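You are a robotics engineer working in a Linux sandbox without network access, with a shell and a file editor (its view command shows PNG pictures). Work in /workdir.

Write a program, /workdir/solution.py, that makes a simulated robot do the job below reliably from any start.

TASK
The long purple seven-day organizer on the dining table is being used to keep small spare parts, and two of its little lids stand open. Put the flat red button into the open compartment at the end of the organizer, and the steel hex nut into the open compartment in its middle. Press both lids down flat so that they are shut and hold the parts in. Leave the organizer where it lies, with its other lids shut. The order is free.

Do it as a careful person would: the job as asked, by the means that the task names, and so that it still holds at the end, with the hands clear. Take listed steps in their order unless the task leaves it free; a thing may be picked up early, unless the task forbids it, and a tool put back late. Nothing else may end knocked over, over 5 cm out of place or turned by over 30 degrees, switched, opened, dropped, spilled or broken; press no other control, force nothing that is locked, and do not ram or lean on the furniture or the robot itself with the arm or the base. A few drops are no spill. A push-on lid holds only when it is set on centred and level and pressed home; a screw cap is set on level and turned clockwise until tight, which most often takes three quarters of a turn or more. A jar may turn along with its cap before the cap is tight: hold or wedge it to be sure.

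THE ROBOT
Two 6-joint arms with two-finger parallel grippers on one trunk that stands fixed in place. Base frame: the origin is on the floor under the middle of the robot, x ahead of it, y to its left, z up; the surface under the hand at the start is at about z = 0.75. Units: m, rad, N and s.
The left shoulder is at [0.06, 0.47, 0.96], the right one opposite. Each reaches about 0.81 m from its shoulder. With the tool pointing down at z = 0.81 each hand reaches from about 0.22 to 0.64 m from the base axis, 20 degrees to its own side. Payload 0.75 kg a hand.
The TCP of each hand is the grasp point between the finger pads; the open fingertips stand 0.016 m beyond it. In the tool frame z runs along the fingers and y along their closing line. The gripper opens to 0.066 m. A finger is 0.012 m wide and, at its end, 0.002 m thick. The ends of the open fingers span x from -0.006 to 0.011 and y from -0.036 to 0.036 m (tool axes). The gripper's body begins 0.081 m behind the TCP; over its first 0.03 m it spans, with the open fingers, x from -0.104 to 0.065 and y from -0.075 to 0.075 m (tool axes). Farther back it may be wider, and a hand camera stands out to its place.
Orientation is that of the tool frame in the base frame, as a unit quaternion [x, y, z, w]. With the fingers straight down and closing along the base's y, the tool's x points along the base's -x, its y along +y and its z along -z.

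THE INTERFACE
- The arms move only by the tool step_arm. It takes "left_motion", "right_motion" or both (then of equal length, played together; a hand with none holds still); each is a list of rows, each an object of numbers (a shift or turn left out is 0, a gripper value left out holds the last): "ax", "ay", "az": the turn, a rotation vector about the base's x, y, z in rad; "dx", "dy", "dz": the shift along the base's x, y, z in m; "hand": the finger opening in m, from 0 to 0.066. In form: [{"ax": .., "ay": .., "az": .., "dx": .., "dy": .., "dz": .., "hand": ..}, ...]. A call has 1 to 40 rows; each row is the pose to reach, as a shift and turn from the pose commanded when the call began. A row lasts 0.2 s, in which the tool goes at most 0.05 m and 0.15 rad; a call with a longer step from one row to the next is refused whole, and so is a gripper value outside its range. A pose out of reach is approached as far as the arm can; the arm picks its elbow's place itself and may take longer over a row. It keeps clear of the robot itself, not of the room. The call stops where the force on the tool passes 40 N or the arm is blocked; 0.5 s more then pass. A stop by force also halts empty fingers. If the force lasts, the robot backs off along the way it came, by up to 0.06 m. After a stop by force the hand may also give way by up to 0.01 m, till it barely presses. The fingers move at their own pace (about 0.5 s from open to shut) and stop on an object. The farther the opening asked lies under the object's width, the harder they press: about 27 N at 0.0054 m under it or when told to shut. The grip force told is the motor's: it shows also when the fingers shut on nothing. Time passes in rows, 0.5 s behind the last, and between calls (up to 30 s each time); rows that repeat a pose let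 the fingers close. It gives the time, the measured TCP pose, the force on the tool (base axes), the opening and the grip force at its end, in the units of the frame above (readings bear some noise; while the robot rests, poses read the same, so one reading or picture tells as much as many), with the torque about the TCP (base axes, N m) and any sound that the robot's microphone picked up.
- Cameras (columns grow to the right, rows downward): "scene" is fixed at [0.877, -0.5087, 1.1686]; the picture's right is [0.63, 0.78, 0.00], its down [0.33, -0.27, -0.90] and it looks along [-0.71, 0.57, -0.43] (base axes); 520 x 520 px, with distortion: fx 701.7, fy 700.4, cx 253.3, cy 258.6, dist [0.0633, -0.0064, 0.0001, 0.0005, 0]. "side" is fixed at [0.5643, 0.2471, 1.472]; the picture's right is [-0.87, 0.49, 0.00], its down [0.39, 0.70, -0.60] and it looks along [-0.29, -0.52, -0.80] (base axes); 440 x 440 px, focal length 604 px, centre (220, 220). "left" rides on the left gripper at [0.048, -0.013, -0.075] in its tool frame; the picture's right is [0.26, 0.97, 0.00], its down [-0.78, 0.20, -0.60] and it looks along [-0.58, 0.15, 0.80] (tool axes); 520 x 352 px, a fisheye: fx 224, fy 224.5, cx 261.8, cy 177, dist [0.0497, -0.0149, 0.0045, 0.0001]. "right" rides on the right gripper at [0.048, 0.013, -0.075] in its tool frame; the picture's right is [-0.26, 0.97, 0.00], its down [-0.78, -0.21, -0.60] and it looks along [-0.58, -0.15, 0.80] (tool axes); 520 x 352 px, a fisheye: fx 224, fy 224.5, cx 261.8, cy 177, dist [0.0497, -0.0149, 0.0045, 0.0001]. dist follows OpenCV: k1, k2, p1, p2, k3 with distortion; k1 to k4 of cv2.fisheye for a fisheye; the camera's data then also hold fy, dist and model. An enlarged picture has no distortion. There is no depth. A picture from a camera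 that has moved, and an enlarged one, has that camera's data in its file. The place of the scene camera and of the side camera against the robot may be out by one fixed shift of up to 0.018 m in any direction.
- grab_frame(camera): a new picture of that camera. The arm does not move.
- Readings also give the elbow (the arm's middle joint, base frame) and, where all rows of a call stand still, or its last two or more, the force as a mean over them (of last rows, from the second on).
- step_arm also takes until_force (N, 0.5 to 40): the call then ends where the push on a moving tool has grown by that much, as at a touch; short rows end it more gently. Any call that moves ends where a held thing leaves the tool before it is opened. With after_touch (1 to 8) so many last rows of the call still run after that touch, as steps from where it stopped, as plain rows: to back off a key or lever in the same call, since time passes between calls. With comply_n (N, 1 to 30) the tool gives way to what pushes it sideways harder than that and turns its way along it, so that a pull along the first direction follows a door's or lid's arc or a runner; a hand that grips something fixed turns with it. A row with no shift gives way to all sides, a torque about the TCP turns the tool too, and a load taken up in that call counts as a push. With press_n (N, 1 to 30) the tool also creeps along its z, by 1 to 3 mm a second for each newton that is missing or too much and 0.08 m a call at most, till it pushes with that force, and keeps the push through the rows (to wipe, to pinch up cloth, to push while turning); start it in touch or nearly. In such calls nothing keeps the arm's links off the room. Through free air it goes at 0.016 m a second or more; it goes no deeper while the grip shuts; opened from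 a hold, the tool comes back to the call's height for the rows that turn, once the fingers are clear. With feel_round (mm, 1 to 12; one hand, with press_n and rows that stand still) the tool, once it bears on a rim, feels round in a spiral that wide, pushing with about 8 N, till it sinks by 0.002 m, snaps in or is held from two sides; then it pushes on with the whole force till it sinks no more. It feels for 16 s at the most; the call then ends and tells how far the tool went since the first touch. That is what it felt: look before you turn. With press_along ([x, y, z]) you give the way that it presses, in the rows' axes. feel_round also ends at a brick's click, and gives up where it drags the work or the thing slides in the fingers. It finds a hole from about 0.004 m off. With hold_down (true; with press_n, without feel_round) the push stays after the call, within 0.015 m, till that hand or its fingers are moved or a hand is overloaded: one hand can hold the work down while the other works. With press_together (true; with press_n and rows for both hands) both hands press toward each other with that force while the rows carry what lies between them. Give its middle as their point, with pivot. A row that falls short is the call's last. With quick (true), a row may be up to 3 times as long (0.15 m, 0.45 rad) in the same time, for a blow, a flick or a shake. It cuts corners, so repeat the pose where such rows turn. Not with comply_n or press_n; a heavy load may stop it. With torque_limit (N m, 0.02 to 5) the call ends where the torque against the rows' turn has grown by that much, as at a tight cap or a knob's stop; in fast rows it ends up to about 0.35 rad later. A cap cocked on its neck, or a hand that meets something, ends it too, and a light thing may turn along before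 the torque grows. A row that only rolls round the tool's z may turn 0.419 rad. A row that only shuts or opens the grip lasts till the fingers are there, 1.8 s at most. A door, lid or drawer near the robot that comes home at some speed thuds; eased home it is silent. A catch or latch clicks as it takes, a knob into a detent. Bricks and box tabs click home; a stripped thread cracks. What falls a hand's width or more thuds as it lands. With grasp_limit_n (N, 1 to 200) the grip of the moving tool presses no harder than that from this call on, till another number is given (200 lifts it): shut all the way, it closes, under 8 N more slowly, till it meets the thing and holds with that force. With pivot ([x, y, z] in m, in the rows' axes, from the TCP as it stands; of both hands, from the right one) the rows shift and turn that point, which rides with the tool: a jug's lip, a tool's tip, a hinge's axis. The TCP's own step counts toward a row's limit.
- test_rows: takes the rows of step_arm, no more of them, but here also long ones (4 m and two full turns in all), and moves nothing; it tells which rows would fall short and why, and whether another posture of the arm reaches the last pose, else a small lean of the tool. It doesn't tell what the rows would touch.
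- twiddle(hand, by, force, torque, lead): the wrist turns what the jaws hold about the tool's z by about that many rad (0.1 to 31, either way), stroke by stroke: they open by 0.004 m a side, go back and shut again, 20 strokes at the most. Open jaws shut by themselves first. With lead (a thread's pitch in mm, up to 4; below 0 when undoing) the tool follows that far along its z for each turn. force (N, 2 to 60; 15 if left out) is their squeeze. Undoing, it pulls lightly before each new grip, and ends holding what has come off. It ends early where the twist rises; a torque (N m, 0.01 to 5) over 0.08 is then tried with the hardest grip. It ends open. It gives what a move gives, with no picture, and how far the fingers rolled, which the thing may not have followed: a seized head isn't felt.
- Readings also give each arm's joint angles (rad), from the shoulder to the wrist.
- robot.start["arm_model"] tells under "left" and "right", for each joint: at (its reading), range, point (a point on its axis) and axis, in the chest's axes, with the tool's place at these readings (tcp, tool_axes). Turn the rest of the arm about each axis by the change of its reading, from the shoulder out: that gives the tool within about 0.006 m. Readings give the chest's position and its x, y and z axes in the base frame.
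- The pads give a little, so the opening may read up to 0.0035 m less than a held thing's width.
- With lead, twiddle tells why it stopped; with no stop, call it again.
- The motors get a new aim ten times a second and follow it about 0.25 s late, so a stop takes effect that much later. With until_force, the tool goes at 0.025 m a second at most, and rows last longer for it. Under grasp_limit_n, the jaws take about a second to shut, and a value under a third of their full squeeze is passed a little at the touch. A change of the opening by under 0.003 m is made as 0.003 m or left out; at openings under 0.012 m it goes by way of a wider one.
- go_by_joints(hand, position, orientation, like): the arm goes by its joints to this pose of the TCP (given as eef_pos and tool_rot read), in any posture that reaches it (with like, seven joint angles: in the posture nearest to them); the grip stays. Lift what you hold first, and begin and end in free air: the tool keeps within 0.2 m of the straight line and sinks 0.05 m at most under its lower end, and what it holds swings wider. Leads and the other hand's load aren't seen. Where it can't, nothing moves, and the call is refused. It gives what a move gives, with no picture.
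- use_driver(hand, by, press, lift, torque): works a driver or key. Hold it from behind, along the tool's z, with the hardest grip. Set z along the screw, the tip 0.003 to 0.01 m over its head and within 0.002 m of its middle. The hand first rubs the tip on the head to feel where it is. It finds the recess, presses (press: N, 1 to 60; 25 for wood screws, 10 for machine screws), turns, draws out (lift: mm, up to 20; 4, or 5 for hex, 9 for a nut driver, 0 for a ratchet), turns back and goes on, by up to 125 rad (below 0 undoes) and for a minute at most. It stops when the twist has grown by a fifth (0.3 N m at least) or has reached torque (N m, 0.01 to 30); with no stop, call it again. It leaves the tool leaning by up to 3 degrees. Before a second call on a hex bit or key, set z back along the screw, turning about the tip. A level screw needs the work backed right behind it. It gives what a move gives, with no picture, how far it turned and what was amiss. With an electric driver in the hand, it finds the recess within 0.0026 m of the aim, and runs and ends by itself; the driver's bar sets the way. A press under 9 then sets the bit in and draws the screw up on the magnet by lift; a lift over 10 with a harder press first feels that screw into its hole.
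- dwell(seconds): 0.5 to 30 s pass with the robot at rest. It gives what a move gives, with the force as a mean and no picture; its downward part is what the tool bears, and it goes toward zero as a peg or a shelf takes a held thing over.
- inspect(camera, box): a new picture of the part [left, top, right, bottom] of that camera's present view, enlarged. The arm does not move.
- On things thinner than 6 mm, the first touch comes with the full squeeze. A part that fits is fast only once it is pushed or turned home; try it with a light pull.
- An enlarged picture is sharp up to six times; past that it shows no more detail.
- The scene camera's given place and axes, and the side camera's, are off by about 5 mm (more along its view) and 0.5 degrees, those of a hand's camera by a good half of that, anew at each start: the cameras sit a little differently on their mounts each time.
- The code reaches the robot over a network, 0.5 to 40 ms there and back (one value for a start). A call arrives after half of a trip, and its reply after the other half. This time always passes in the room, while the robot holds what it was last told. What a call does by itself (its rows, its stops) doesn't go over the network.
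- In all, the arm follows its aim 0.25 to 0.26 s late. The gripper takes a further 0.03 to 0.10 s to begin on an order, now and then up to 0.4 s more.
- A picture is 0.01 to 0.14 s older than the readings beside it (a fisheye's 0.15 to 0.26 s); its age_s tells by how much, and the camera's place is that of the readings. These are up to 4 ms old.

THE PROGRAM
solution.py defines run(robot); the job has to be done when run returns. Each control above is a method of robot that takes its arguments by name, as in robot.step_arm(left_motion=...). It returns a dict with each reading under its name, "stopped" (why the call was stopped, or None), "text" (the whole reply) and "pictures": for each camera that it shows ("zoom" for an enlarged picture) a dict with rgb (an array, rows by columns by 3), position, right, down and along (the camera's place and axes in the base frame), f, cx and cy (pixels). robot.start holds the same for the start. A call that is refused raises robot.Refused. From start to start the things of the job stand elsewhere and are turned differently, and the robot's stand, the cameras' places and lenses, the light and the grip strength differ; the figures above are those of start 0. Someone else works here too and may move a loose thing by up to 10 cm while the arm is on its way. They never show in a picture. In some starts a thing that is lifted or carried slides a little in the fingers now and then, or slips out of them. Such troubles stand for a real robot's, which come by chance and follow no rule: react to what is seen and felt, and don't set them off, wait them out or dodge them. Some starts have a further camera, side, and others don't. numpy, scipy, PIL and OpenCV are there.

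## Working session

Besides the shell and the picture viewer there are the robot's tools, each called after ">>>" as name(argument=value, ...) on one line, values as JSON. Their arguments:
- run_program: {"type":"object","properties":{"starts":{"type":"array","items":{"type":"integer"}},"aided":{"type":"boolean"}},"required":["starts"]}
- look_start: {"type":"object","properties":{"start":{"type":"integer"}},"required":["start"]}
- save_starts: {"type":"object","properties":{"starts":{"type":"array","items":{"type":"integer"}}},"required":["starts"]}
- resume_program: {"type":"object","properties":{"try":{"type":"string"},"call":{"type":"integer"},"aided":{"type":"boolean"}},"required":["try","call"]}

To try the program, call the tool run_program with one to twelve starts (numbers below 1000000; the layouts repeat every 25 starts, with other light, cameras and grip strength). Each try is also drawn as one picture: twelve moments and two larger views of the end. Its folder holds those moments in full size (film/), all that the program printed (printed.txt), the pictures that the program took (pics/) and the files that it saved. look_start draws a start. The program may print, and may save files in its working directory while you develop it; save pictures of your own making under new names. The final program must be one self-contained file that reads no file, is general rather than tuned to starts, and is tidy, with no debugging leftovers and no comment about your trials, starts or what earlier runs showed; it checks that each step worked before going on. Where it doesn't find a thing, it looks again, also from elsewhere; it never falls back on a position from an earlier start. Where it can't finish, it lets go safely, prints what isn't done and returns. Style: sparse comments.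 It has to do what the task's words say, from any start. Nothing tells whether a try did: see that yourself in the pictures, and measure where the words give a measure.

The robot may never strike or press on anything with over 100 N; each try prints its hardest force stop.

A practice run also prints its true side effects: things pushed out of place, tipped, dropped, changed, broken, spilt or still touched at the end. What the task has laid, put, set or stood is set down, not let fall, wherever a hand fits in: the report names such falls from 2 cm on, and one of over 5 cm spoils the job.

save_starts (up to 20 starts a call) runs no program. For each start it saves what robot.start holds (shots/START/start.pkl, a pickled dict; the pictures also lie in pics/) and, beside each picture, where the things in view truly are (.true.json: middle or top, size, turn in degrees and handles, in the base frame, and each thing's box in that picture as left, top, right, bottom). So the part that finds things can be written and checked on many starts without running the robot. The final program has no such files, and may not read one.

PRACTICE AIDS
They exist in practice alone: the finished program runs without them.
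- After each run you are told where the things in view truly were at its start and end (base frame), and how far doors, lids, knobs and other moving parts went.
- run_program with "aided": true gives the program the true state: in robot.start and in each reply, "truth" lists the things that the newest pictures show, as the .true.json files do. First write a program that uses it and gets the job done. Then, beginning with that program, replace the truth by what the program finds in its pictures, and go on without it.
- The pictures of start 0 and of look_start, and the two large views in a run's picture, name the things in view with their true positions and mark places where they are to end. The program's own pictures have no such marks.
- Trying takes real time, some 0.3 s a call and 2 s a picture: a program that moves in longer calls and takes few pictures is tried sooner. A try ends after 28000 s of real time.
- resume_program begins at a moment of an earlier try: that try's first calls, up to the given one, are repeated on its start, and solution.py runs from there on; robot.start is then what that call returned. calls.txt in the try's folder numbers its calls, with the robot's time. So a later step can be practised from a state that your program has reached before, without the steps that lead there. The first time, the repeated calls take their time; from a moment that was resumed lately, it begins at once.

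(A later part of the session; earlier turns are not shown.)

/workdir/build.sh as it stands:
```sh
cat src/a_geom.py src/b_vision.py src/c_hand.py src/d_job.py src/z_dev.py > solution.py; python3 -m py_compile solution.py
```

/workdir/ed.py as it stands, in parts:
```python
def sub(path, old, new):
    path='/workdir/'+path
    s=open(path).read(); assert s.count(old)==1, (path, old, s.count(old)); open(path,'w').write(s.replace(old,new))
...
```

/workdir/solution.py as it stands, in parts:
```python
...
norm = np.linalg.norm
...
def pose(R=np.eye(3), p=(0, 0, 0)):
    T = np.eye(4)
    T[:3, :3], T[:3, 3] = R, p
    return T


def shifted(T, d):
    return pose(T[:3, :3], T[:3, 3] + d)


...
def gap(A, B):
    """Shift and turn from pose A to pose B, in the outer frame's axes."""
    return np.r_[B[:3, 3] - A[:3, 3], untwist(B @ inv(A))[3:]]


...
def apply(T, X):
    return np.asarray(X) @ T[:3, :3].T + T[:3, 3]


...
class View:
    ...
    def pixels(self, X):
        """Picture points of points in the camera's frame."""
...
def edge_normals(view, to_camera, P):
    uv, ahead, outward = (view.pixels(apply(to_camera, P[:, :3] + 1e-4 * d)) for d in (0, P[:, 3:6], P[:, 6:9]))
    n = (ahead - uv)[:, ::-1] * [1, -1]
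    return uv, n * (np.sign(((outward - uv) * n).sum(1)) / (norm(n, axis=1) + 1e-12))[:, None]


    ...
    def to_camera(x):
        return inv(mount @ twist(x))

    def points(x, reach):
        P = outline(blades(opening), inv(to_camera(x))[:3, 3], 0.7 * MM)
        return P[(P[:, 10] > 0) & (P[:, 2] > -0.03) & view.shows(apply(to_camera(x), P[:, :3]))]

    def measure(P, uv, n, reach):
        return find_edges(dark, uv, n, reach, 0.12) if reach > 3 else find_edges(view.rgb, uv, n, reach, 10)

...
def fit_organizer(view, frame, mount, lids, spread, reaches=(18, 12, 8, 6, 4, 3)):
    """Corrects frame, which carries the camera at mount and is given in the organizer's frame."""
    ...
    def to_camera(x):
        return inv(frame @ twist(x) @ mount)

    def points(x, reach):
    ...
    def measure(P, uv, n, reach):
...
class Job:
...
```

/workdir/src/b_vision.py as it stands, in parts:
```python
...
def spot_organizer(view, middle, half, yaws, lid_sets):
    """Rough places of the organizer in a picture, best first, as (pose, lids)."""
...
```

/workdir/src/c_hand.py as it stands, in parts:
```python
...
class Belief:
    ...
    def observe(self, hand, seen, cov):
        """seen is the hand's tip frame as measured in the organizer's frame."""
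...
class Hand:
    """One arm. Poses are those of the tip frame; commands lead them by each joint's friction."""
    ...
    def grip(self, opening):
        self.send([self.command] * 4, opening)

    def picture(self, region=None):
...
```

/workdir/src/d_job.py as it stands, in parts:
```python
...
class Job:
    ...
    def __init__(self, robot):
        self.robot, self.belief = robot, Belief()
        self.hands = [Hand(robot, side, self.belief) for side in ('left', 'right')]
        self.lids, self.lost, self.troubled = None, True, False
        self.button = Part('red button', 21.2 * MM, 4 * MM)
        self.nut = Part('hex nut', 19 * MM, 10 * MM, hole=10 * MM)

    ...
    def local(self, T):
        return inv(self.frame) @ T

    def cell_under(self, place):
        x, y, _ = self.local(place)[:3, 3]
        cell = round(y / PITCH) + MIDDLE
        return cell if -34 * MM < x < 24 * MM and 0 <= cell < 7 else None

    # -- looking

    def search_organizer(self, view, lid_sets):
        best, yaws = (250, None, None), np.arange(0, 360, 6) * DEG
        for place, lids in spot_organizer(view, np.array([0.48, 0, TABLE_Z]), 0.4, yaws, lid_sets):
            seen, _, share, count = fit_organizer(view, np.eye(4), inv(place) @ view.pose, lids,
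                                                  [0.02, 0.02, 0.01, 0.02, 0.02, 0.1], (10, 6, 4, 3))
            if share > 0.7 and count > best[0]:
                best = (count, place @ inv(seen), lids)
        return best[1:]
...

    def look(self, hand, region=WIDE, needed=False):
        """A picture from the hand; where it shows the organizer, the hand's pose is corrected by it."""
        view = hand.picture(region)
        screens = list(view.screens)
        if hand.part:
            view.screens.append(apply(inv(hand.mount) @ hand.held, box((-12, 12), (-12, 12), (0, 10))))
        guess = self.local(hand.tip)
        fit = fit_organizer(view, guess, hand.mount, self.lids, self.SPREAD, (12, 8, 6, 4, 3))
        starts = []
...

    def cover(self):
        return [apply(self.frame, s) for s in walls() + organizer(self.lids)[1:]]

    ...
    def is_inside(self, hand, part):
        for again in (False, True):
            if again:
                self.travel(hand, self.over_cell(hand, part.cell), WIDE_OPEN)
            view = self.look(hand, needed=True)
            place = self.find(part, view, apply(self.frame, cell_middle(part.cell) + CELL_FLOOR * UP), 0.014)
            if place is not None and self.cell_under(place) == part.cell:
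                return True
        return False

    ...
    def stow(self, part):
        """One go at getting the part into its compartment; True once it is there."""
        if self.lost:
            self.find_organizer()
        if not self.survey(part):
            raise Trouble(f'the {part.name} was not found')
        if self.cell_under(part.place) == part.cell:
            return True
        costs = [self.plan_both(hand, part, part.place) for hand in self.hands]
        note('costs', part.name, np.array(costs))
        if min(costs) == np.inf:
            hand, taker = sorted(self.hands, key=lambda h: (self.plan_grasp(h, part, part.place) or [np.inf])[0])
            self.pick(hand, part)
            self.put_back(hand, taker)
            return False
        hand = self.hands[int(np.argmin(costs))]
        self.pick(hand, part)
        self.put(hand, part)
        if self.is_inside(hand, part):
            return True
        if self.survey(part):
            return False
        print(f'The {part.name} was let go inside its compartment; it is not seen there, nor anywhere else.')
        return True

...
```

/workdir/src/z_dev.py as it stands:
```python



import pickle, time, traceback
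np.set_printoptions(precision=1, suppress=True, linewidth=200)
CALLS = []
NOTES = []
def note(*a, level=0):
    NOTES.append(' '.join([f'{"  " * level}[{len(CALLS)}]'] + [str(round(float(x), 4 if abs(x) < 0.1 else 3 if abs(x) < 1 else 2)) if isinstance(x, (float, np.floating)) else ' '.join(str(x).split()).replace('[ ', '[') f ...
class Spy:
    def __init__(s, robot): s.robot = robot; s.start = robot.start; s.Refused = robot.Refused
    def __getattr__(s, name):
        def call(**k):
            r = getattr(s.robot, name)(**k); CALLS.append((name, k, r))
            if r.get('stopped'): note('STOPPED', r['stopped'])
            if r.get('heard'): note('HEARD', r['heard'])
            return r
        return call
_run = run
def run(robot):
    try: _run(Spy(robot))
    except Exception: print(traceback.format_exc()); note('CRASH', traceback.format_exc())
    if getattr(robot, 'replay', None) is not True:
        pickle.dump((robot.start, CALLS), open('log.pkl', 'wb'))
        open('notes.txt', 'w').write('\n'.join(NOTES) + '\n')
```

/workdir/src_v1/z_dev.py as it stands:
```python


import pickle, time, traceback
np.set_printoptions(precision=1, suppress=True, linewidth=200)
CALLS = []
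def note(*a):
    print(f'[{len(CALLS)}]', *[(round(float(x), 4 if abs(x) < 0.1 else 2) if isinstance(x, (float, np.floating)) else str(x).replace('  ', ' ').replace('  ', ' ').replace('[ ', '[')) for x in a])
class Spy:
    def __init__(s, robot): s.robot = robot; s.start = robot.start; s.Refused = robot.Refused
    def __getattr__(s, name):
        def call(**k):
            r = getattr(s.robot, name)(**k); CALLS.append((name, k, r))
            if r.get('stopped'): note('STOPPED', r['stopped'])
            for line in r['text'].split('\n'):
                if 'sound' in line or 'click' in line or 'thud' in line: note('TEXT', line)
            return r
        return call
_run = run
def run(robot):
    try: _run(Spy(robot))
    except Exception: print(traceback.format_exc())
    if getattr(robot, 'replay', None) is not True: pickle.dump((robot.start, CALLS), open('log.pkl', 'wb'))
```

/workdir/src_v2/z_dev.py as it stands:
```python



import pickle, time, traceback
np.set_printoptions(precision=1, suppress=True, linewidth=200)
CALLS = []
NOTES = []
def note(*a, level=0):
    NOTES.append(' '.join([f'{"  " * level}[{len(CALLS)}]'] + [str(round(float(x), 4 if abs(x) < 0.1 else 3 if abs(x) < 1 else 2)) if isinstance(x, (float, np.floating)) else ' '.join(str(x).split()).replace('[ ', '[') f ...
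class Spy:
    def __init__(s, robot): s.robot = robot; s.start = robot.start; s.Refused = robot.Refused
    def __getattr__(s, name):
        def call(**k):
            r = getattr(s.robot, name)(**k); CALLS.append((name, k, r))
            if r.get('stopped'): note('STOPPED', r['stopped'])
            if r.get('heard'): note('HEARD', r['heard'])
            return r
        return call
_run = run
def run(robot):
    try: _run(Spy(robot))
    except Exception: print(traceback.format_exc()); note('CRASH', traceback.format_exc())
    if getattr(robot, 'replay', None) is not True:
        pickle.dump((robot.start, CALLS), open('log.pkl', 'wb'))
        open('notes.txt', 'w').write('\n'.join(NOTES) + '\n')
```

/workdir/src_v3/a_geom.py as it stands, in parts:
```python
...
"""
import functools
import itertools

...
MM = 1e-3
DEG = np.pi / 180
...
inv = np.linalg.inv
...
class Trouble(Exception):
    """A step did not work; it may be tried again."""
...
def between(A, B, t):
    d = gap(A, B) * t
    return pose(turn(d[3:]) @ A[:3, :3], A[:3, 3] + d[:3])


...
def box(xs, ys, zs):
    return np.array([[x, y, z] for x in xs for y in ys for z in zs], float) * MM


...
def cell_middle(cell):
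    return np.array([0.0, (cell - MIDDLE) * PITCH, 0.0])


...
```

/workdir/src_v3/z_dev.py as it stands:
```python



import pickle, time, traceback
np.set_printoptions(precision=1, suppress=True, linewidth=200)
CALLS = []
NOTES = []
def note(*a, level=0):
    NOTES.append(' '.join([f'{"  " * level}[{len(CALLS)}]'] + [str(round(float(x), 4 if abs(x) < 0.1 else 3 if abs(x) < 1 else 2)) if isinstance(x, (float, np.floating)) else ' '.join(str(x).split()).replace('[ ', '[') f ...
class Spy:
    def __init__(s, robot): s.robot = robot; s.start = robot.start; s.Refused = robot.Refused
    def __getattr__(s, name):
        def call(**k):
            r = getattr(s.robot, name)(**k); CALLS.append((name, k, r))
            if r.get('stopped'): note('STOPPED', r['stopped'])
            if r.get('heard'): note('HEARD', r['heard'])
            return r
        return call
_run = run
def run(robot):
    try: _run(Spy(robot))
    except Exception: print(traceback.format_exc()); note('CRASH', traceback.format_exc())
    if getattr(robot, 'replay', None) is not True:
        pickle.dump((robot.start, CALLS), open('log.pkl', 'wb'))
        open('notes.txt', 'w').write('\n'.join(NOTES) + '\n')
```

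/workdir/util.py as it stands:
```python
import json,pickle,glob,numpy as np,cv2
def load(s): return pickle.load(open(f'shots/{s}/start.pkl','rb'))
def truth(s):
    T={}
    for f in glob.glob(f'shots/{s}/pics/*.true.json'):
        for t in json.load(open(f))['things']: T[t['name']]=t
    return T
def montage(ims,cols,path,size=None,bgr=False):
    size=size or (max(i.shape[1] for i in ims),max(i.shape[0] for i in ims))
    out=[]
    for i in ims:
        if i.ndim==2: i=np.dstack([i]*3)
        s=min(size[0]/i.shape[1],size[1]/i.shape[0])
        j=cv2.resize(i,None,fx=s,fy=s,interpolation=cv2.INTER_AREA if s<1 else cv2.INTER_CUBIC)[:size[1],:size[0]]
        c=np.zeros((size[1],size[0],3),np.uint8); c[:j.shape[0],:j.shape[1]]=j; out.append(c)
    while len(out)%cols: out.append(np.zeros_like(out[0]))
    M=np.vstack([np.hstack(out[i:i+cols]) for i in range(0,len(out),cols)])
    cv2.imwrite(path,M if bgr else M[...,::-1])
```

View /workdir/m.png

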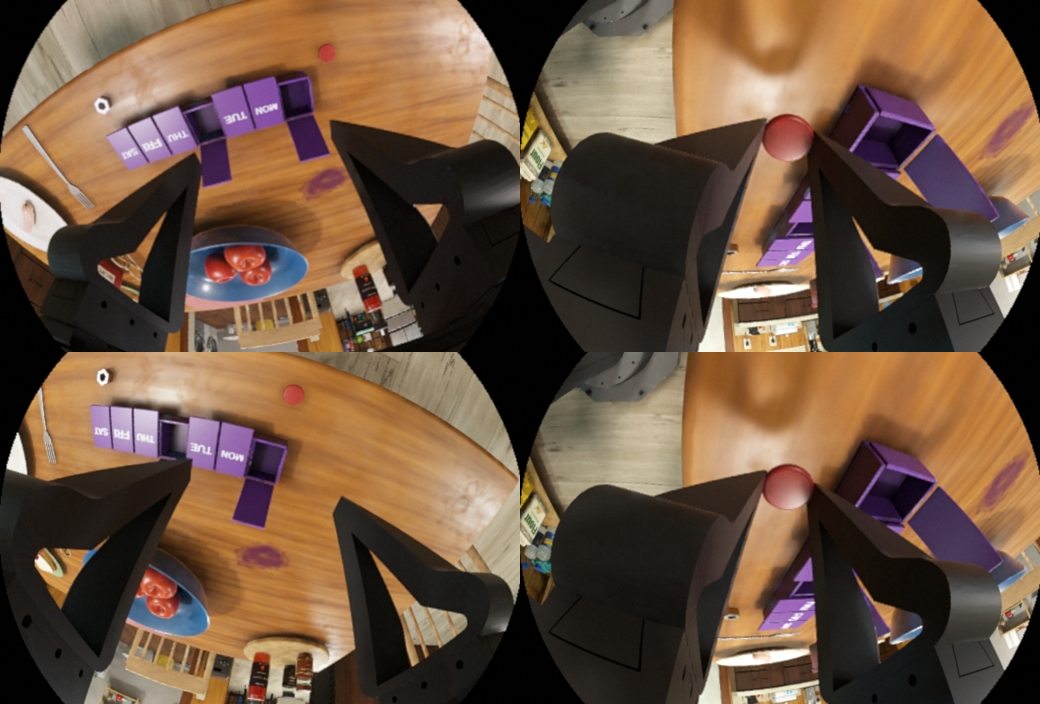

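```bash
cd /workdir && cp solution.py final_v1.py && cp -r src src_v4 && sh build.sh
```

```text
(no output)
```

>>> run_program(starts=[20])

```text
start 20: the program ran to its end; ended at 164 s after 138 calls; force stops 0; side effects: none; picture: runs/013_start20/film.png
truly, at the start (base frame, m): lost button middle [0.457, 0.068, 0.752], turned 57.0 degrees; sunday cell of the evening pill organizer top [0.497, 0.018, 0.752], turned -90.0 degrees; hex nut middle [0.43, -0.208, 0.755], turned 18.0 degrees; wednesday cell of the evening pill organizer top [0.497, -0.09, 0.752], turned -90.0 degrees; sunday lid of the evening pill organizer middle [0.532, 0.018, 0.802], turned to 110.0 degrees (shut 0.0, open 110.0); wednesday lid of the evening pill organizer middle [0.532, -0.09, 0.802], turned to 110.0 degrees (shut 0.0, open 110.0); saturday lid of the evening pill organizer middle [0.492, -0.198, 0.776], turned to -0.0 degrees (shut 0.0, open 110.0); friday lid of the evening pill organizer middle [0.492, -0.162, 0.776], turned to -0.0 degrees (shut 0.0, open 110.0); monday lid of the evening pill organizer middle [0.492, -0.018, 0.776], turned to -0.0 degrees (shut 0.0, open 110.0); thursday lid of the evening pill organizer middle [0.492, -0.126, 0.776], turned to -0.0 degrees (shut 0.0, open 110.0); tuesday lid of the evening pill organizer middle [0.492, -0.054, 0.776], turned to -0.0 degrees (shut 0.0, open 110.0); evening pill organizer middle [0.497, -0.09, 0.762], turned -90.0 degrees; fork middle [0.487, -0.37, 0.752], turned 0.0 degrees; bunch of keys middle [0.67, 0.25, 0.753], turned -90.0 degrees
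truly, at the end (base frame, m): lost button middle [0.495, 0.018, 0.755], turned 21.0 degrees; sunday cell of the evening pill organizer top [0.492, 0.02, 0.752], turned -89.0 degrees; hex nut middle [0.494, -0.088, 0.758], turned 60.0 degrees; wednesday cell of the evening pill organizer top [0.493, -0.088, 0.752], turned -89.0 degrees; sunday lid of the evening pill organizer middle [0.487, 0.02, 0.776], turned to -0.0 degrees (shut 0.0, open 110.0); wednesday lid of the evening pill organizer middle [0.488, -0.088, 0.776], turned to -0.0 degrees (shut 0.0, open 110.0); saturday lid of the evening pill organizer middle [0.489, -0.196, 0.776], turned to -0.0 degrees (shut 0.0, open 110.0); fork middle [0.487, -0.37, 0.752], turned 0.0 degrees; friday lid of the evening pill organizer middle [0.489, -0.16, 0.776], turned to -0.0 degrees (shut 0.0, open 110.0); thursday lid of the evening pill organizer middle [0.488, -0.124, 0.776], turned to -0.0 degrees (shut 0.0, open 110.0); evening pill organizer middle [0.493, -0.088, 0.762], turned -89.0 degrees; tuesday lid of the evening pill organizer middle [0.488, -0.052, 0.776], turned to -0.0 degrees (shut 0.0, open 110.0); dinner plate middle [0.547, -0.57, 0.763], turned -90.0 degrees; monday lid of the evening pill organizer middle [0.487, -0.016, 0.776], turned to -0.0 degrees (shut 0.0, open 110.0)
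truly, parts that move: sunday lid of the evening pill organizer turns from 0 (shut) to 110 (open) degrees: 110 at the start, -0 to 110 on the way, -0 at the end; wednesday lid of the evening pill organizer turns from 0 (shut) to 110 (open) degrees: 110 at the start, -0 to 110 on the way, -0 at the end; saturday lid of the evening pill organizer turns from 0 (shut) to 110 (open) degrees: -0 at the start, -0 to -0 on the way, -0 at the end; friday lid of the evening pill organizer turns from 0 (shut) to 110 (open) degrees: -0 at the start, -0 to -0 on the way, -0 at the end; monday lid of the evening pill organizer turns from 0 (shut) to 110 (open) degrees: -0 at the start, -0 to -0 on the way, -0 at the end; thursday lid of the evening pill organizer turns from 0 (shut) to 110 (open) degrees: -0 at the start, -0 to -0 on the way, -0 at the end; tuesday lid of the evening pill organizer turns from 0 (shut) to 110 (open) degrees: -0 at the start, -0 to -0 on the way, -0 at the end
A step failed: the red button is not where it was seen
```

```bash
cd /workdir && grep -v "^  " runs/013_start20/notes.txt | cut -c1-170 | head -70; echo; grep -h " look " runs/0{09,10,13}_*/notes.txt | awk '{print $5,$6}' | python3 -c "
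import sys,numpy as np
a=np.array([l.split() for l in sys.stdin],float); print(len(a)); print(np.percentile(a[:,0],[0,1,2,5,10,25,50])); print(np.percentile(a[:,1],[0,1,2,5,10,25,50]))"
```

```text
[4] mount right [49. 12.7 -93.3] 0.995
[5] look right share 0.903 664 jump [12.5 -3.3 -0.2] [-0.9 -0.6 0.6] tip [-47.2 62. 168.5]
[6] find red button 0.577 0.922 59 [-40.1 157. 0.8]
[6] costs red button [39.8 77. ]
[9] mount left [39.5 -13.2 -86.1] 0.967
[10] look left share 0.899 179 jump [0.6 -1.4 0.8] [-0.5 0.9 -0.8] tip [-40.2 155.6 54.2]
[11] find red button 0.421 1.0 64 [-43.1 159.9 3.3]
[13] look left share 0.977 125 jump [1.7 1.8 1.2] [0.8 0.1 -1. ] tip [-42.4 162.4 22.5]
[19] look left share 0.909 586 jump [2.9 -2.9 -2.4] [-0.8 1.1 -1.2] tip [-56.7 117.8 166.9]
[20] find red button 0.45 0.969 62 [-93.2 87.8 6.1]
[20] costs red button [39.8 45.2]
[22] look left share 0.989 369 jump [2.1 1.6 -0.3] [-0.1 0.6 0.3] tip [-89.5 91.2 53.4]
[23] find red button 0.401 1.0 64 [-93.8 87.4 2.2]
[25] look left share 0.959 284 jump [0.3 0.5 0.2] [0.1 0.2 0.1] tip [-93.6 85.7 22.1]
[26] find red button 0.412 1.0 64 [-93.6 86.7 0.8]
[31] bear 3 dq [0.2 -1.6 4.6 0. -5.5 0. ] lag [4.7 3.6 -1.9 -3.3 -1. 2.9] off [-0.1 -0.1 -0.3] [-10.1, 17.0, 8.3] [-0.42, -0.13, -0.09] False
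[32] find red button 0.357 0.969 62 [-93.1 86.3 0.2]
[32] down [0.3 -0.5 0.5] in tip [2. 0.1 0.9] lean [5.1 -6.1 -56.7]
[33] grip 0.0201 27.7
[35] held 0.0201 1.0 (0, 0, 0) [2.1 0.1 0.5] [-9.5 0.5 -56.5]
[35] seat [2.7 105.9 14.8] [7.9 -15.7 -54.5]
[37] look left share 0.564 220 jump [-0.4 1.4 1.4] [0.2 -0.6 0.3] tip [-67.6 107.1 28.7]
[38] held 0.0201 1.0 (0, 0, 0) [2.2 0.1 0.3] [-10. 0.3 -56.4]
[40] look left share 0.764 346 jump [-1.4 0.2 0.8] [0.3 -0.6 0.2] tip [-56.8 105.4 40.7]
[42] look left share 0.9 306 jump [0.4 -0.4 -0.6] [-0.3 -0.3 -0.1] tip [2.7 106.1 39.3]
[43] held 0.0201 1.0 (0, 0, 0) [2.8 -0. -0.7] [-8.7 1. -56.6]
[43] step 30.3 [0. -1.3 -5.9]
[47] look left share 0.786 261 jump [-0.1 0.6 0.2] [-0.1 0.1 -0.1] tip [2.9 106.3 34.3]
[48] held 0.0201 1.0 (0, 0, 0) [3. -0.1 -1.3] [-9.1 1.4 -56.6]
[48] step 21.0 [-0.2 -1.7 -9.9]
[50] look left share 0.818 261 jump [0.4 0.5 -0.1] [-0. -0.1 -0. ] tip [3.9 104.6 24.2]
[51] held 0.0201 1.0 (0, 0, 0) [3. -0.2 -1.9] [-9.4 1.8 -56.5]
[51] step 0.0 [-1.1 -0.1 -9.4]
[53] look left share 0.786 254 jump [0.4 0.1 1.5] [0.1 -0.2 -0. ] tip [3.5 104.8 15.2]
[54] held 0.0201 0.897 (0, 0, 0) [2.4 -0. -1.1] [-11.5 1.3 -56.1]
[54] part at [3.3 -0.8 15. ] miss [0.9 0.3 0. ]
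[57] look left share 0.851 344 jump [-0.4 -1.6 -1.4] [0.1 0.2 -0.2] tip [2.3 104.2 46.3]
[57] find red button 0.167 0.755 37 [3.6 107.6 5.1]
[59] look left share 0.889 456 jump [0.5 -0.1 -1.2] [-0.1 0.3 -0. ] tip [4.6 107.2 100.2]
[61] look left share 0.93 107 jump [0. 0.9 1.1] [0.2 -0.1 0.5] tip [72.6 105.7 95.6]
[63] look left share 0.894 93 jump [0.3 0.4 0.2] [0. -0.1 0.1] tip [72.3 107.2 66.3]
[63] lid left [20. -18. -50.6]
[65] look left share 0.926 237 jump [0.5 -0.1 -1. ] [0.1 -0.7 0.1] tip [-9.9 105.3 46.1]
[68] look left share 0.877 179 jump [-0.6 0.4 0.8] [0.6 -0.4 0.3] tip [-14.7 107.7 37.1]
[69] touch [1.1 -0.1 3.6]
[70] bear 4 dq [0.3 0.1 3.6 -0.9 -4.6 2. ] lag [2.2 7.4 -1.6 -1.2 9.4 0.4] off [-0.4 0.2 -0.9] [8.1, -9.6, 7.4] [-0.06, -0.06, -0.06] False
[71] bear 8 dq [0.3 0. 3.9 -0.9 -2.4 5. ] lag [2.2 17.4 2.5 -0.9 11.2 -2.6] off [-0.7 0.6 -1.2] [1.9, -1.2, 8.9] [-0.44, -0.3, -0.03] False
[72] bear 12 dq [0.5 -0.1 4.9 0.1 -3. 5. ] lag [2. 27.6 5.9 -1.5 15.9 -2.7] off [-1. 0.5 -1.4] [3.6, -3.8, 14.1] [-0.15, -0.11, 0.0] False
[73] bear 16 dq [0.1 -0.1 5.6 4. -2.6 2. ] lag [2.4 37.5 9.7 -5.1 19.4 0.3] off [-1.3 0.7 -1.7] [4.0, -4.6, 17.0] [-0.23, -0.08, -0.04] False
[74] HEARD click
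[74] bear 20 dq [0.3 2.2 5.5 4.1 2.5 3. ] lag [2.2 45.1 14.1 -4.7 18.3 -0.8] off [-2.3 1.6 -3.7] [-1.7, 3.1, 20.2] [-0.59, -0.26, -0.06] True
[75] look left share 0.92 195 jump [1.5 -1.1 0.7] [0.5 0.1 0.1] tip [-15.1 107.2 30.3]
[75] pressed [0.2 0.6 0.8]
[77] look left share 0.966 534 jump [0.9 -1.9 -1.7] [-0.6 0.4 -0.7] tip [-15.6 104.6 78.7]
[80] look right share 0.898 662 jump [4.5 -0. 1.1] [-0.3 0.6 -0.3] tip [-57.7 -30.6 172.8]
[81] find hex nut 0.519 1.0 72 [-66.6 -119. 2.9]
[81] costs hex nut [inf 17.9]
[83] look right share 0.981 260 jump [-2. -0.2 -0.9] [0.3 0.2 0.4] tip [-68.2 -121.4 51.8]
[84] find hex nut 0.779 1.0 72 [-66.7 -120.2 1.9]
[86] look right share 0.956 217 jump [-0. -0. -0.5] [0.1 -0.1 -0. ] tip [-65.3 -121.7 18.5]
[87] find hex nut 0.767 1.0 72 [-66.7 -120. 1.3]
[90] bear 3 dq [0. 0.1 -0.3 0. -0.2 -4. ] lag [5. 3.9 7.1 2.3 -7.6 0. ] off [0.1 0.1 0. ] [3.0, 2.4, 13.8] [-0.27, 0.63, 0.0] False
[91] find hex nut 0.635 1.0 72 [-66.5 -120.2 1. ]
[91] down [0.5 -0.5 -0.6] in tip [-0. 0.7 -0.6] lean [0. 0. -57.3]
[92] grip 0.0184 28.2
[94] held 0.0182 1.0 (0, 0, 0) [0.3 0.2 -0.7] [0.2 0.1 -57.3]
[94] seat [1.6 0.3 9.4] [4. 0. -57.2]
[96] look right share 0.836 254 jump [-0.9 0.4 0.5] [0.1 0. 0.1] tip [-68.7 -0.1 27.3]
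[97] held 0.0182 1.0 (0, 0, 0) [0.3 0.1 -0.6] [0. 0.3 -57.3]
[99] look right share 0.915 313 jump [-0.3 0.3 0. ] [-0.1 -0.1 -0.3] tip [-55.8 0. 38.2]

558
[0.      0.      0.      0.65055 0.7515  0.821   0.8905 ]
[  0.     0.     0.    64.7  105.7  167.25 231.5 ]
```

```bash
cd /workdir && ls *.py && cat > rp.py <<'EOF'
# replays a logged run and keeps every look's inputs
import sys,pickle,copy,numpy as np
import solution as S
class Stop(BaseException): pass
class Replay:
    replay=True
    class Refused(Exception): pass
    def __init__(s,run): s.start,s.C=pickle.load(open(f'runs/{run}/log.pkl','rb')); s.i=0
    def __getattr__(s,name):
        def call(**k):
            if s.i>=len(s.C) or s.C[s.i][0]!=name: raise Stop
            s.i+=1; return s.C[s.i-1][2]
        return call
def looks(run):
    R=Replay(run); out={}; orig=S.fit_organizer
    def spy(view,frame,mount,lids,spread,*a):
        if R.i not in out: out[R.i]=(view.lens,view.pose.copy(),list(view.screens),frame,mount,list(lids))
        return orig(view,frame,mount,lids,spread,*a)
    S.fit_organizer=spy
    try: S.Job(R).run()
    except Stop: pass
    S.fit_organizer=orig
    return out,R.i
if __name__=='__main__':
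    o,i=looks(sys.argv[1]); pickle.dump(o,open(f'/tmp/looks_{sys.argv[1]}.pkl','wb')); print(i,list(o))
EOF
export OMP_NUM_THREADS=1 OPENBLAS_NUM_THREADS=1; python3 rp.py 013_start20
cat > ov.py <<'EOF'
import sys,pickle,numpy as np,cv2
import solution as S
from solution import *
from util import montage
ims=[]
for a in sys.argv[1:]:
    run,cs=a.split(':'); L=pickle.load(open(f'/tmp/looks_{run}.pkl','rb'))
    for c in map(int,cs.split(',')):
        lens,T,screens,frame,mount,lids=L[c]; v=View(lens); v.pose=T; v.screens=screens
        keep={}; orig=S.align
        def spy(view,to_camera,x,spread,reaches,points,measure,**k):
            out=orig(view,to_camera,x,spread,reaches,points,measure,**k); P=points(out[0],3); uv,n=edge_normals(view,to_camera(out[0]),P); keep.update(P=P,uv=uv,m=measure(P,uv,n,3)); return out
        S.align=spy; f=fit_organizer(v,frame,mount,lids,Job.SPREAD,(12,8,6,4,3)); S.align=orig
        k=4 if lens.get('model') else 2; im=cv2.resize(lens['rgb'],None,fx=k,fy=k,interpolation=cv2.INTER_CUBIC); im=(255*(im/255)**0.7).astype(np.uint8)
        for p,uv,o,fd in zip(keep['P'],keep['uv'],*keep['m']):
            col=(0,255,0) if fd and abs(o)<1.5 else (255,255,0) if fd else (255,0,0) if p[10] else (0,255,255)
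            cv2.circle(im,tuple(int(u) for u in (uv+.5)*k),2,col,-1)
        lo=np.maximum((keep['uv'].min(0)*k-30).astype(int),0); hi=(keep['uv'].max(0)*k+30).astype(int); ims.append(im[lo[1]:hi[1],lo[0]:hi[0]]); print(c,f[2:], 'contour',keep['P'][:,10].sum(),'of',len(keep['P']))
montage(ims,min(3,len(ims)),'m.png',(900,800) if len(ims)==1 else (500,500))
EOF
python3 ov.py 013_start20:37
```

```text
an1.py
an10.py
an11.py
an12.py
an13.py
an2.py
an3.py
an4.py
an5.py
an6.py
an7.py
an8.py
an9.py
corpus.py
cv_.py
dry.py
dry2.py
ed.py
exp_head.py
fake.py
final.py
final_v1.py
jumps.py
kin.py
lagdata.py
mont.py
plot.py
solution.py
summ.py
t1.py
t2.py
t3.py
t4.py
t5.py
t6.py
t7.py
t8.py
util.py
vis.py
A step failed: the red button is not where it was seen
138 [1, 5, 10, 13, 19, 22, 25, 37, 40, 42, 47, 50, 53, 57, 59, 61, 63, 65, 68, 75, 77, 80, 83, 86, 96, 99, 101, 106, 111, 114, 118, 120, 122, 124, 126, 130, 135, 137]
37 (0.5641025641025641, 220) contour 223.0 of 393
```

View /workdir/m.png

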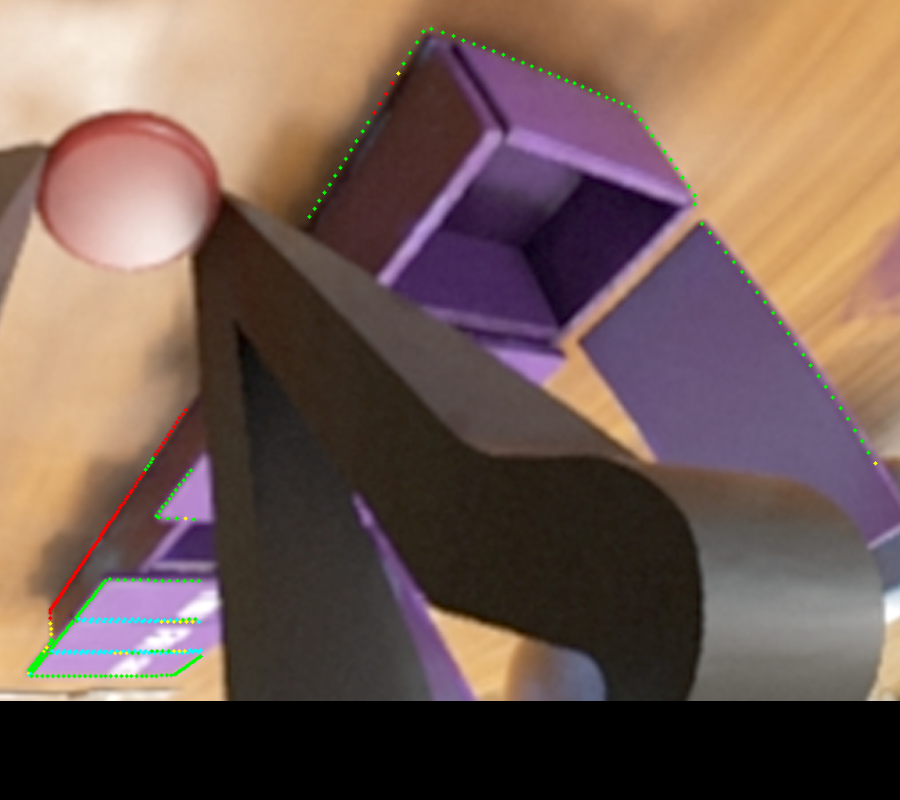

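```bash
cd /workdir && export OMP_NUM_THREADS=1 OPENBLAS_NUM_THREADS=1; ls runs/009_*/log.pkl runs/010_*/log.pkl | sed 's#runs/##; s#/log.pkl##' > /tmp/runs.txt; time (cat /tmp/runs.txt | xargs -P2 -n1 timeout 250 python3 rp.py | cut -c1-60)
```

```text
17 [1, 5, 10, 13]
56 [1, 5, 10, 13, 25, 28, 30, 33, 38, 41, 45, 47, 49, 51, 53
51 [1, 5, 8, 11, 23, 26, 28, 31, 35, 38, 42, 44, 46, 48, 50]
11 [1, 5, 10]
54 [1, 5, 10, 13, 23, 26, 28, 33, 38, 41, 45, 47, 49, 51, 53
48 [1, 5, 8, 11, 21, 24, 26, 30, 33, 36, 40, 42, 44, 46, 48]
119 [1, 5, 10, 13, 25, 28, 30, 35, 40, 43, 47, 49, 51, 53, 5
A step failed: the red button is not where it was seen
65 [1, 5, 8, 14, 19, 22, 25, 36, 39, 41, 44, 49, 52, 56, 58,
119 [1, 5, 10, 13, 23, 26, 28, 32, 35, 38, 42, 44, 46, 48, 5
119 [1, 5, 10, 13, 16, 26, 29, 31, 34, 37, 40, 44, 46, 48, 5
17 [1, 5, 10, 13]
126 [1, 5, 8, 11, 14, 24, 27, 29, 33, 36, 39, 43, 45, 47, 49
154 [1, 5, 8, 11, 22, 25, 27, 32, 35, 38, 42, 44, 46, 48, 50
128 [1, 5, 10, 13, 16, 26, 29, 31, 35, 38, 41, 45, 47, 49, 5
real	1m20.132s
user	2m28.715s
sys	0m2.676s
```

```bash
cd /workdir && export OMP_NUM_THREADS=1 OPENBLAS_NUM_THREADS=1; cat > ws.py <<'EOF'
import sys,pickle,glob,numpy as np
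import solution as S
from solution import *
keep={}; orig=S.align
def spy(view,to_camera,x,spread,reaches,points,measure,**k):
    out=orig(view,to_camera,x,spread,reaches,points,measure,**k); keep['w']=0
    if out[3]:
        T=to_camera(out[0]); P=points(out[0],3)
        if len(P)>5:
            uv,n=edge_normals(view,T,P); o,f=measure(P,uv,n,3); ok=f&(abs(o)<1.5)
            w=norm(view.pixels(apply(T,P[:,:3]+1e-4*P[:,3:6]))-uv,axis=1); keep['w']=np.average(ok,weights=w)
    return out
S.align=spy; rng=np.random.default_rng(0); rows=[]
for f in sorted(glob.glob('/tmp/looks_*.pkl'))[int(sys.argv[1])::2]:
    for c,(lens,T,screens,frame,mount,lids) in pickle.load(open(f,'rb')).items():
        if c==1: continue
        v=View(lens); v.pose=T; v.screens=screens
        a=fit_organizer(v,frame,mount,lids,Job.SPREAD,(12,8,6,4,3)); rows.append((f[11:-4],c,0,a[2],keep['w'],a[3],norm(gap(frame,a[0])[:3]),0))
        for d in ([0,.036,0],[0,-.036,0],np.r_[rng.uniform(-.05,.05,2),0],np.r_[rng.uniform(-.025,.025,2),0]):
            g=shifted(frame,d); b=fit_organizer(v,g,mount,lids,Job.SPREAD); rows.append((f[11:-4],c,1,b[2],keep['w'],b[3],norm(gap(g,b[0])[:3]),norm(gap(a[0],b[0])[:3])))
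pickle.dump(rows,open(f'/tmp/ws{sys.argv[1]}.pkl','wb'))
EOF
time (python3 ws.py 0 & python3 ws.py 1; wait)
cat > ws2.py <<'EOF'
import pickle,numpy as np
np.set_printoptions(precision=2,suppress=True,linewidth=150)
R=sum([pickle.load(open(f'/tmp/ws{i}.pkl','rb')) for i in (0,1)],[]); A=np.array([r[2:] for r in R])
t=(A[:,0]==0)&(A[:,3]>90); print(t.sum(),'true'); 
for k in (1,2): print(np.percentile(A[t,k],[0,1,2,5,10,25,50]))
for i in np.nonzero(t&(np.minimum(A[:,1],A[:,2])<.72))[0]: print(R[i][:2],A[i,1:])
w=(A[:,0]==1)&(A[:,5]>.005)&(A[:,3]>90); print(w.sum(),'wrong')
for k in (1,2): print(np.percentile(A[w,k],[50,75,90,95,98,99,100]), (A[w,k]>.65).sum(), ((A[w,k]>.55)&(A[w,4]<.004)).sum())
EOF
python3 ws2.py
```

```text
306 true
[0.28 0.62 0.65 0.71 0.76 0.83 0.9 ]
[0.27 0.64 0.66 0.72 0.76 0.83 0.9 ]
('009_start10', 25) [  0.64   0.66 282.     0.     0.  ]
('009_start10', 28) [  0.65   0.65 301.     0.     0.  ]
('009_start12', 38) [  0.7    0.69 103.     0.     0.  ]
('009_start8', 5) [  0.28   0.27 178.     0.01   0.  ]
('009_start8', 116) [  0.71   0.75 177.     0.     0.  ]
('010_start13', 23) [  0.62   0.66 221.     0.     0.  ]
('010_start32', 63) [  0.41   0.42 308.     0.     0.  ]
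('010_start32', 134) [  0.76   0.72 206.     0.     0.  ]
('013_start20', 37) [  0.56   0.62 220.     0.     0.  ]
('009_start5', 23) [  0.69   0.72 244.     0.     0.  ]
('009_start5', 26) [  0.7    0.72 309.     0.     0.  ]
('009_start5', 38) [  0.77   0.71 252.     0.     0.  ]
('009_start5', 53) [  0.65   0.64 153.     0.     0.  ]
('009_start7', 21) [  0.7    0.74 258.     0.     0.  ]
('009_start7', 48) [  0.69   0.7  128.     0.     0.  ]
('009_start9', 56) [  0.7   0.7 121.    0.    0. ]
('010_start25', 31) [ 0.65  0.69 99.    0.    0.  ]
('010_start29', 39) [  0.71   0.74 105.     0.     0.  ]
('010_start29', 93) [  0.75   0.71 198.     0.     0.  ]
('010_start39', 26) [  0.68   0.7  230.     0.     0.  ]
573 wrong
[0.49 0.6  0.74 0.85 0.9  0.91 0.95] 103 169
[0.49 0.61 0.75 0.85 0.91 0.92 0.96] 119 183
real	1m15.808s
user	2m18.429s
sys	0m0.226s
```

```bash
cd /workdir && cat > /tmp/e2.py <<'EOF'
import sys; sys.path.insert(0,'/workdir')
from ed import *
between('src/d_job.py','    def look(self, hand, region=WIDE, needed=False):','    def cover(self):','''    def match(self, hand, view, anywhere):
        """The best fit of the hand's pose to the organizer in its picture, as fit_organizer gives it."""
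        view = copy.copy(view)
        if hand.part:
            view.screens = view.screens + [apply(inv(hand.mount) @ hand.held, box((-12, 12), (-12, 12), (0, 10)))]
        guess = self.local(hand.tip)
        fit = fit_organizer(view, guess, hand.mount, self.lids, self.SPREAD, (12, 8, 6, 4, 3))
        starts = []
        if fit[2] < 0.8:
            starts += [shifted(guess, [x * MM, y * MM, 0]) for x, y in itertools.product((0, -9, 9), repeat=2)]
        if anywhere:
            yaws = self.belief.x[3] + np.arange(-30, 31, 3) * DEG
            starts += [inv(place) @ hand.tip for place, _ in
                       spot_organizer(view, self.frame[:3, 3], 0.26, yaws, [self.lids])[:2]]
        for start in starts:
            other = fit_organizer(view, start, hand.mount, self.lids, self.SPREAD)
            if other[2] > fit[2] + 0.06 and other[3] > (150 if norm(gap(guess, start)[:3]) > 0.02 else 50):
                fit = other
        note('look', hand.side, 'share', fit[2], fit[3], 'jump', gap(guess, fit[0])[:3] / MM, gap(guess, fit[0])[3:] / DEG, 'tip', fit[0][:3, 3] / MM)
        return fit

    def look(self, hand, region=WIDE, needed=False):
        """A picture from the hand; where it shows the organizer, the hand's pose is corrected by it."""
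        regions, strictness = ([region, None if region else self.WIDE], self.strictness) if needed else ([region], 1)
        for region in regions:
            view = hand.picture(region)
            seen, cov, share, count = self.match(hand, view, region is None)
            expected = norm(gap(self.local(hand.tip), seen)[:3]) < 4 * MM
            if share > strictness * (0.55 if expected else 0.65) and count > strictness * 90:
                self.belief.observe(hand, seen, cov)
                view.pose = hand.tip @ hand.mount
                return view
        if needed:
            self.lost, self.strictness = True, max(0.7, 0.85 * strictness)
            raise Trouble('the organizer was not seen where it was expected')
        return view

''')
sub('src/d_job.py','''        self.lids, self.lost, self.troubled = None, True, False
''','''        self.lids, self.lost, self.troubled = None, True, False
        self.strictness = 1.0  # once the organizer has had to be found anew, a weaker match will do
''')
sub('src/a_geom.py','import functools\n','import copy\nimport functools\n')
EOF
python3 /tmp/e2.py && cat > src/y_drop.py <<'EOF'



# dev only: lets go of each part once on its way in, to exercise the recovery with real physics
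def _drop_hook():
    move, init, state = Hand.move, Job.__init__, {}
    def job_init(job, robot):
        init(job, robot); state['job'] = job
        rng = np.random.default_rng(int(abs(robot.start['left_contact_force'][1]) * 1e4 + np.asarray(robot.start['pictures']['scene']['rgb']).sum()) % 100000)
        state['at'] = dict(zip(('red button', 'hex nut'), rng.choice(DROPS, 2, replace=False)))
    def hand_move(hand, goals, *a, **k):
        job = state['job']
        if hand.part and hand.part.name in state['at']:
            x = state['at'][hand.part.name] * MM
            here, there = (job.local(T @ hand.held)[:3, 3] for T in (hand.tip, goals[-1]))
            if here[0] < x <= there[0] and there[2] > 0.015 and abs(there[1] - cell_middle(hand.part.cell)[1]) < 0.012 and abs(here[1] - there[1]) < 0.012:
                del state['at'][hand.part.name]
                move(hand, [shifted(goals[-1], (x - there[0]) * job.frame[:3, 0])], 0.05)
                print('TEST DROP', hand.part.name, job.local(hand.tip @ hand.held)[:3, 3] / MM); note('DROP', x / MM)
                hand.grip(hand.part.width + 8 * MM); hand.grip(0.0)
                raise Trouble('test drop')
        return move(hand, goals, *a, **k)
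    Hand.move, Job.__init__ = hand_move, job_init
DROPS = [-45, -34, -28, -24, -20, -8]
_drop_hook()
EOF
cat src/a_geom.py src/b_vision.py src/c_hand.py src/d_job.py src/y_drop.py src/z_dev.py > solution.py; python3 -m py_compile solution.py; export OMP_NUM_THREADS=1 OPENBLAS_NUM_THREADS=1; (timeout 500 python3 fake.py 1 none & timeout 500 python3 fake.py 2 box; wait)
```

```text
A step failed: the organizer was not seen where it was expected
TEST DROP red button [-20.  107.5  39.2]
A step failed: test drop
TEST DROP hex nut [-8.   0.  37.2]
A step failed: test drop
2 box END {'nut': array([-8.2,  0.1,  2. ]), 'button': array([-20.1, 107.2,   2. ])} [0, 0] {3, 6} 75 29s ['event moved organizer call 10', 'button falls -0 to [-90.7  82.2]', 'button falls 37 to [-20.1 107.2]', 'event moved organizer call 55', 'nut falls 35 to [-8.2  0.1]']
TEST DROP red button [-45.  106.3  41.5]
A step failed: test drop
TEST DROP hex nut [-28.   -0.   37.5]
A step failed: test drop
1 none END {'nut': array([-28.2,   0.3,   2. ]), 'button': array([  1.2, 108.5,   2. ])} [0, 0] {3, 6} 81 41s ['button falls 41 to [-45.  106.1]', 'button falls 10 to [  1.2 108.5]', 'nut falls 35 to [-28.2   0.3]']
```

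```bash
cd /workdir && cat > /tmp/e3.py <<'EOF'
import sys; sys.path.insert(0,'/workdir')
from ed import *
sub('src/d_job.py','''    # -- looking
''','''    def is_home(self, part, place):
        x, y, z = self.local(place)[:3, 3] - cell_middle(part.cell)
        return abs(x) < 20 * MM and abs(y) < 16 * MM and z < 15 * MM

    # -- looking
''')
sub('src/d_job.py','if place is not None and self.cell_under(place) == part.cell:','if place is not None and self.is_home(part, place):')
sub('src/d_job.py','if self.cell_under(part.place) == part.cell:','if self.is_home(part, part.place):')
EOF
python3 /tmp/e3.py; cat > drop.sh <<'EOF'
cat src/a_geom.py src/b_vision.py src/c_hand.py src/d_job.py src/y_drop.py src/z_dev.py > solution.py; python3 -m py_compile solution.py
EOF
sh drop.sh
```

```text
(no output)
```

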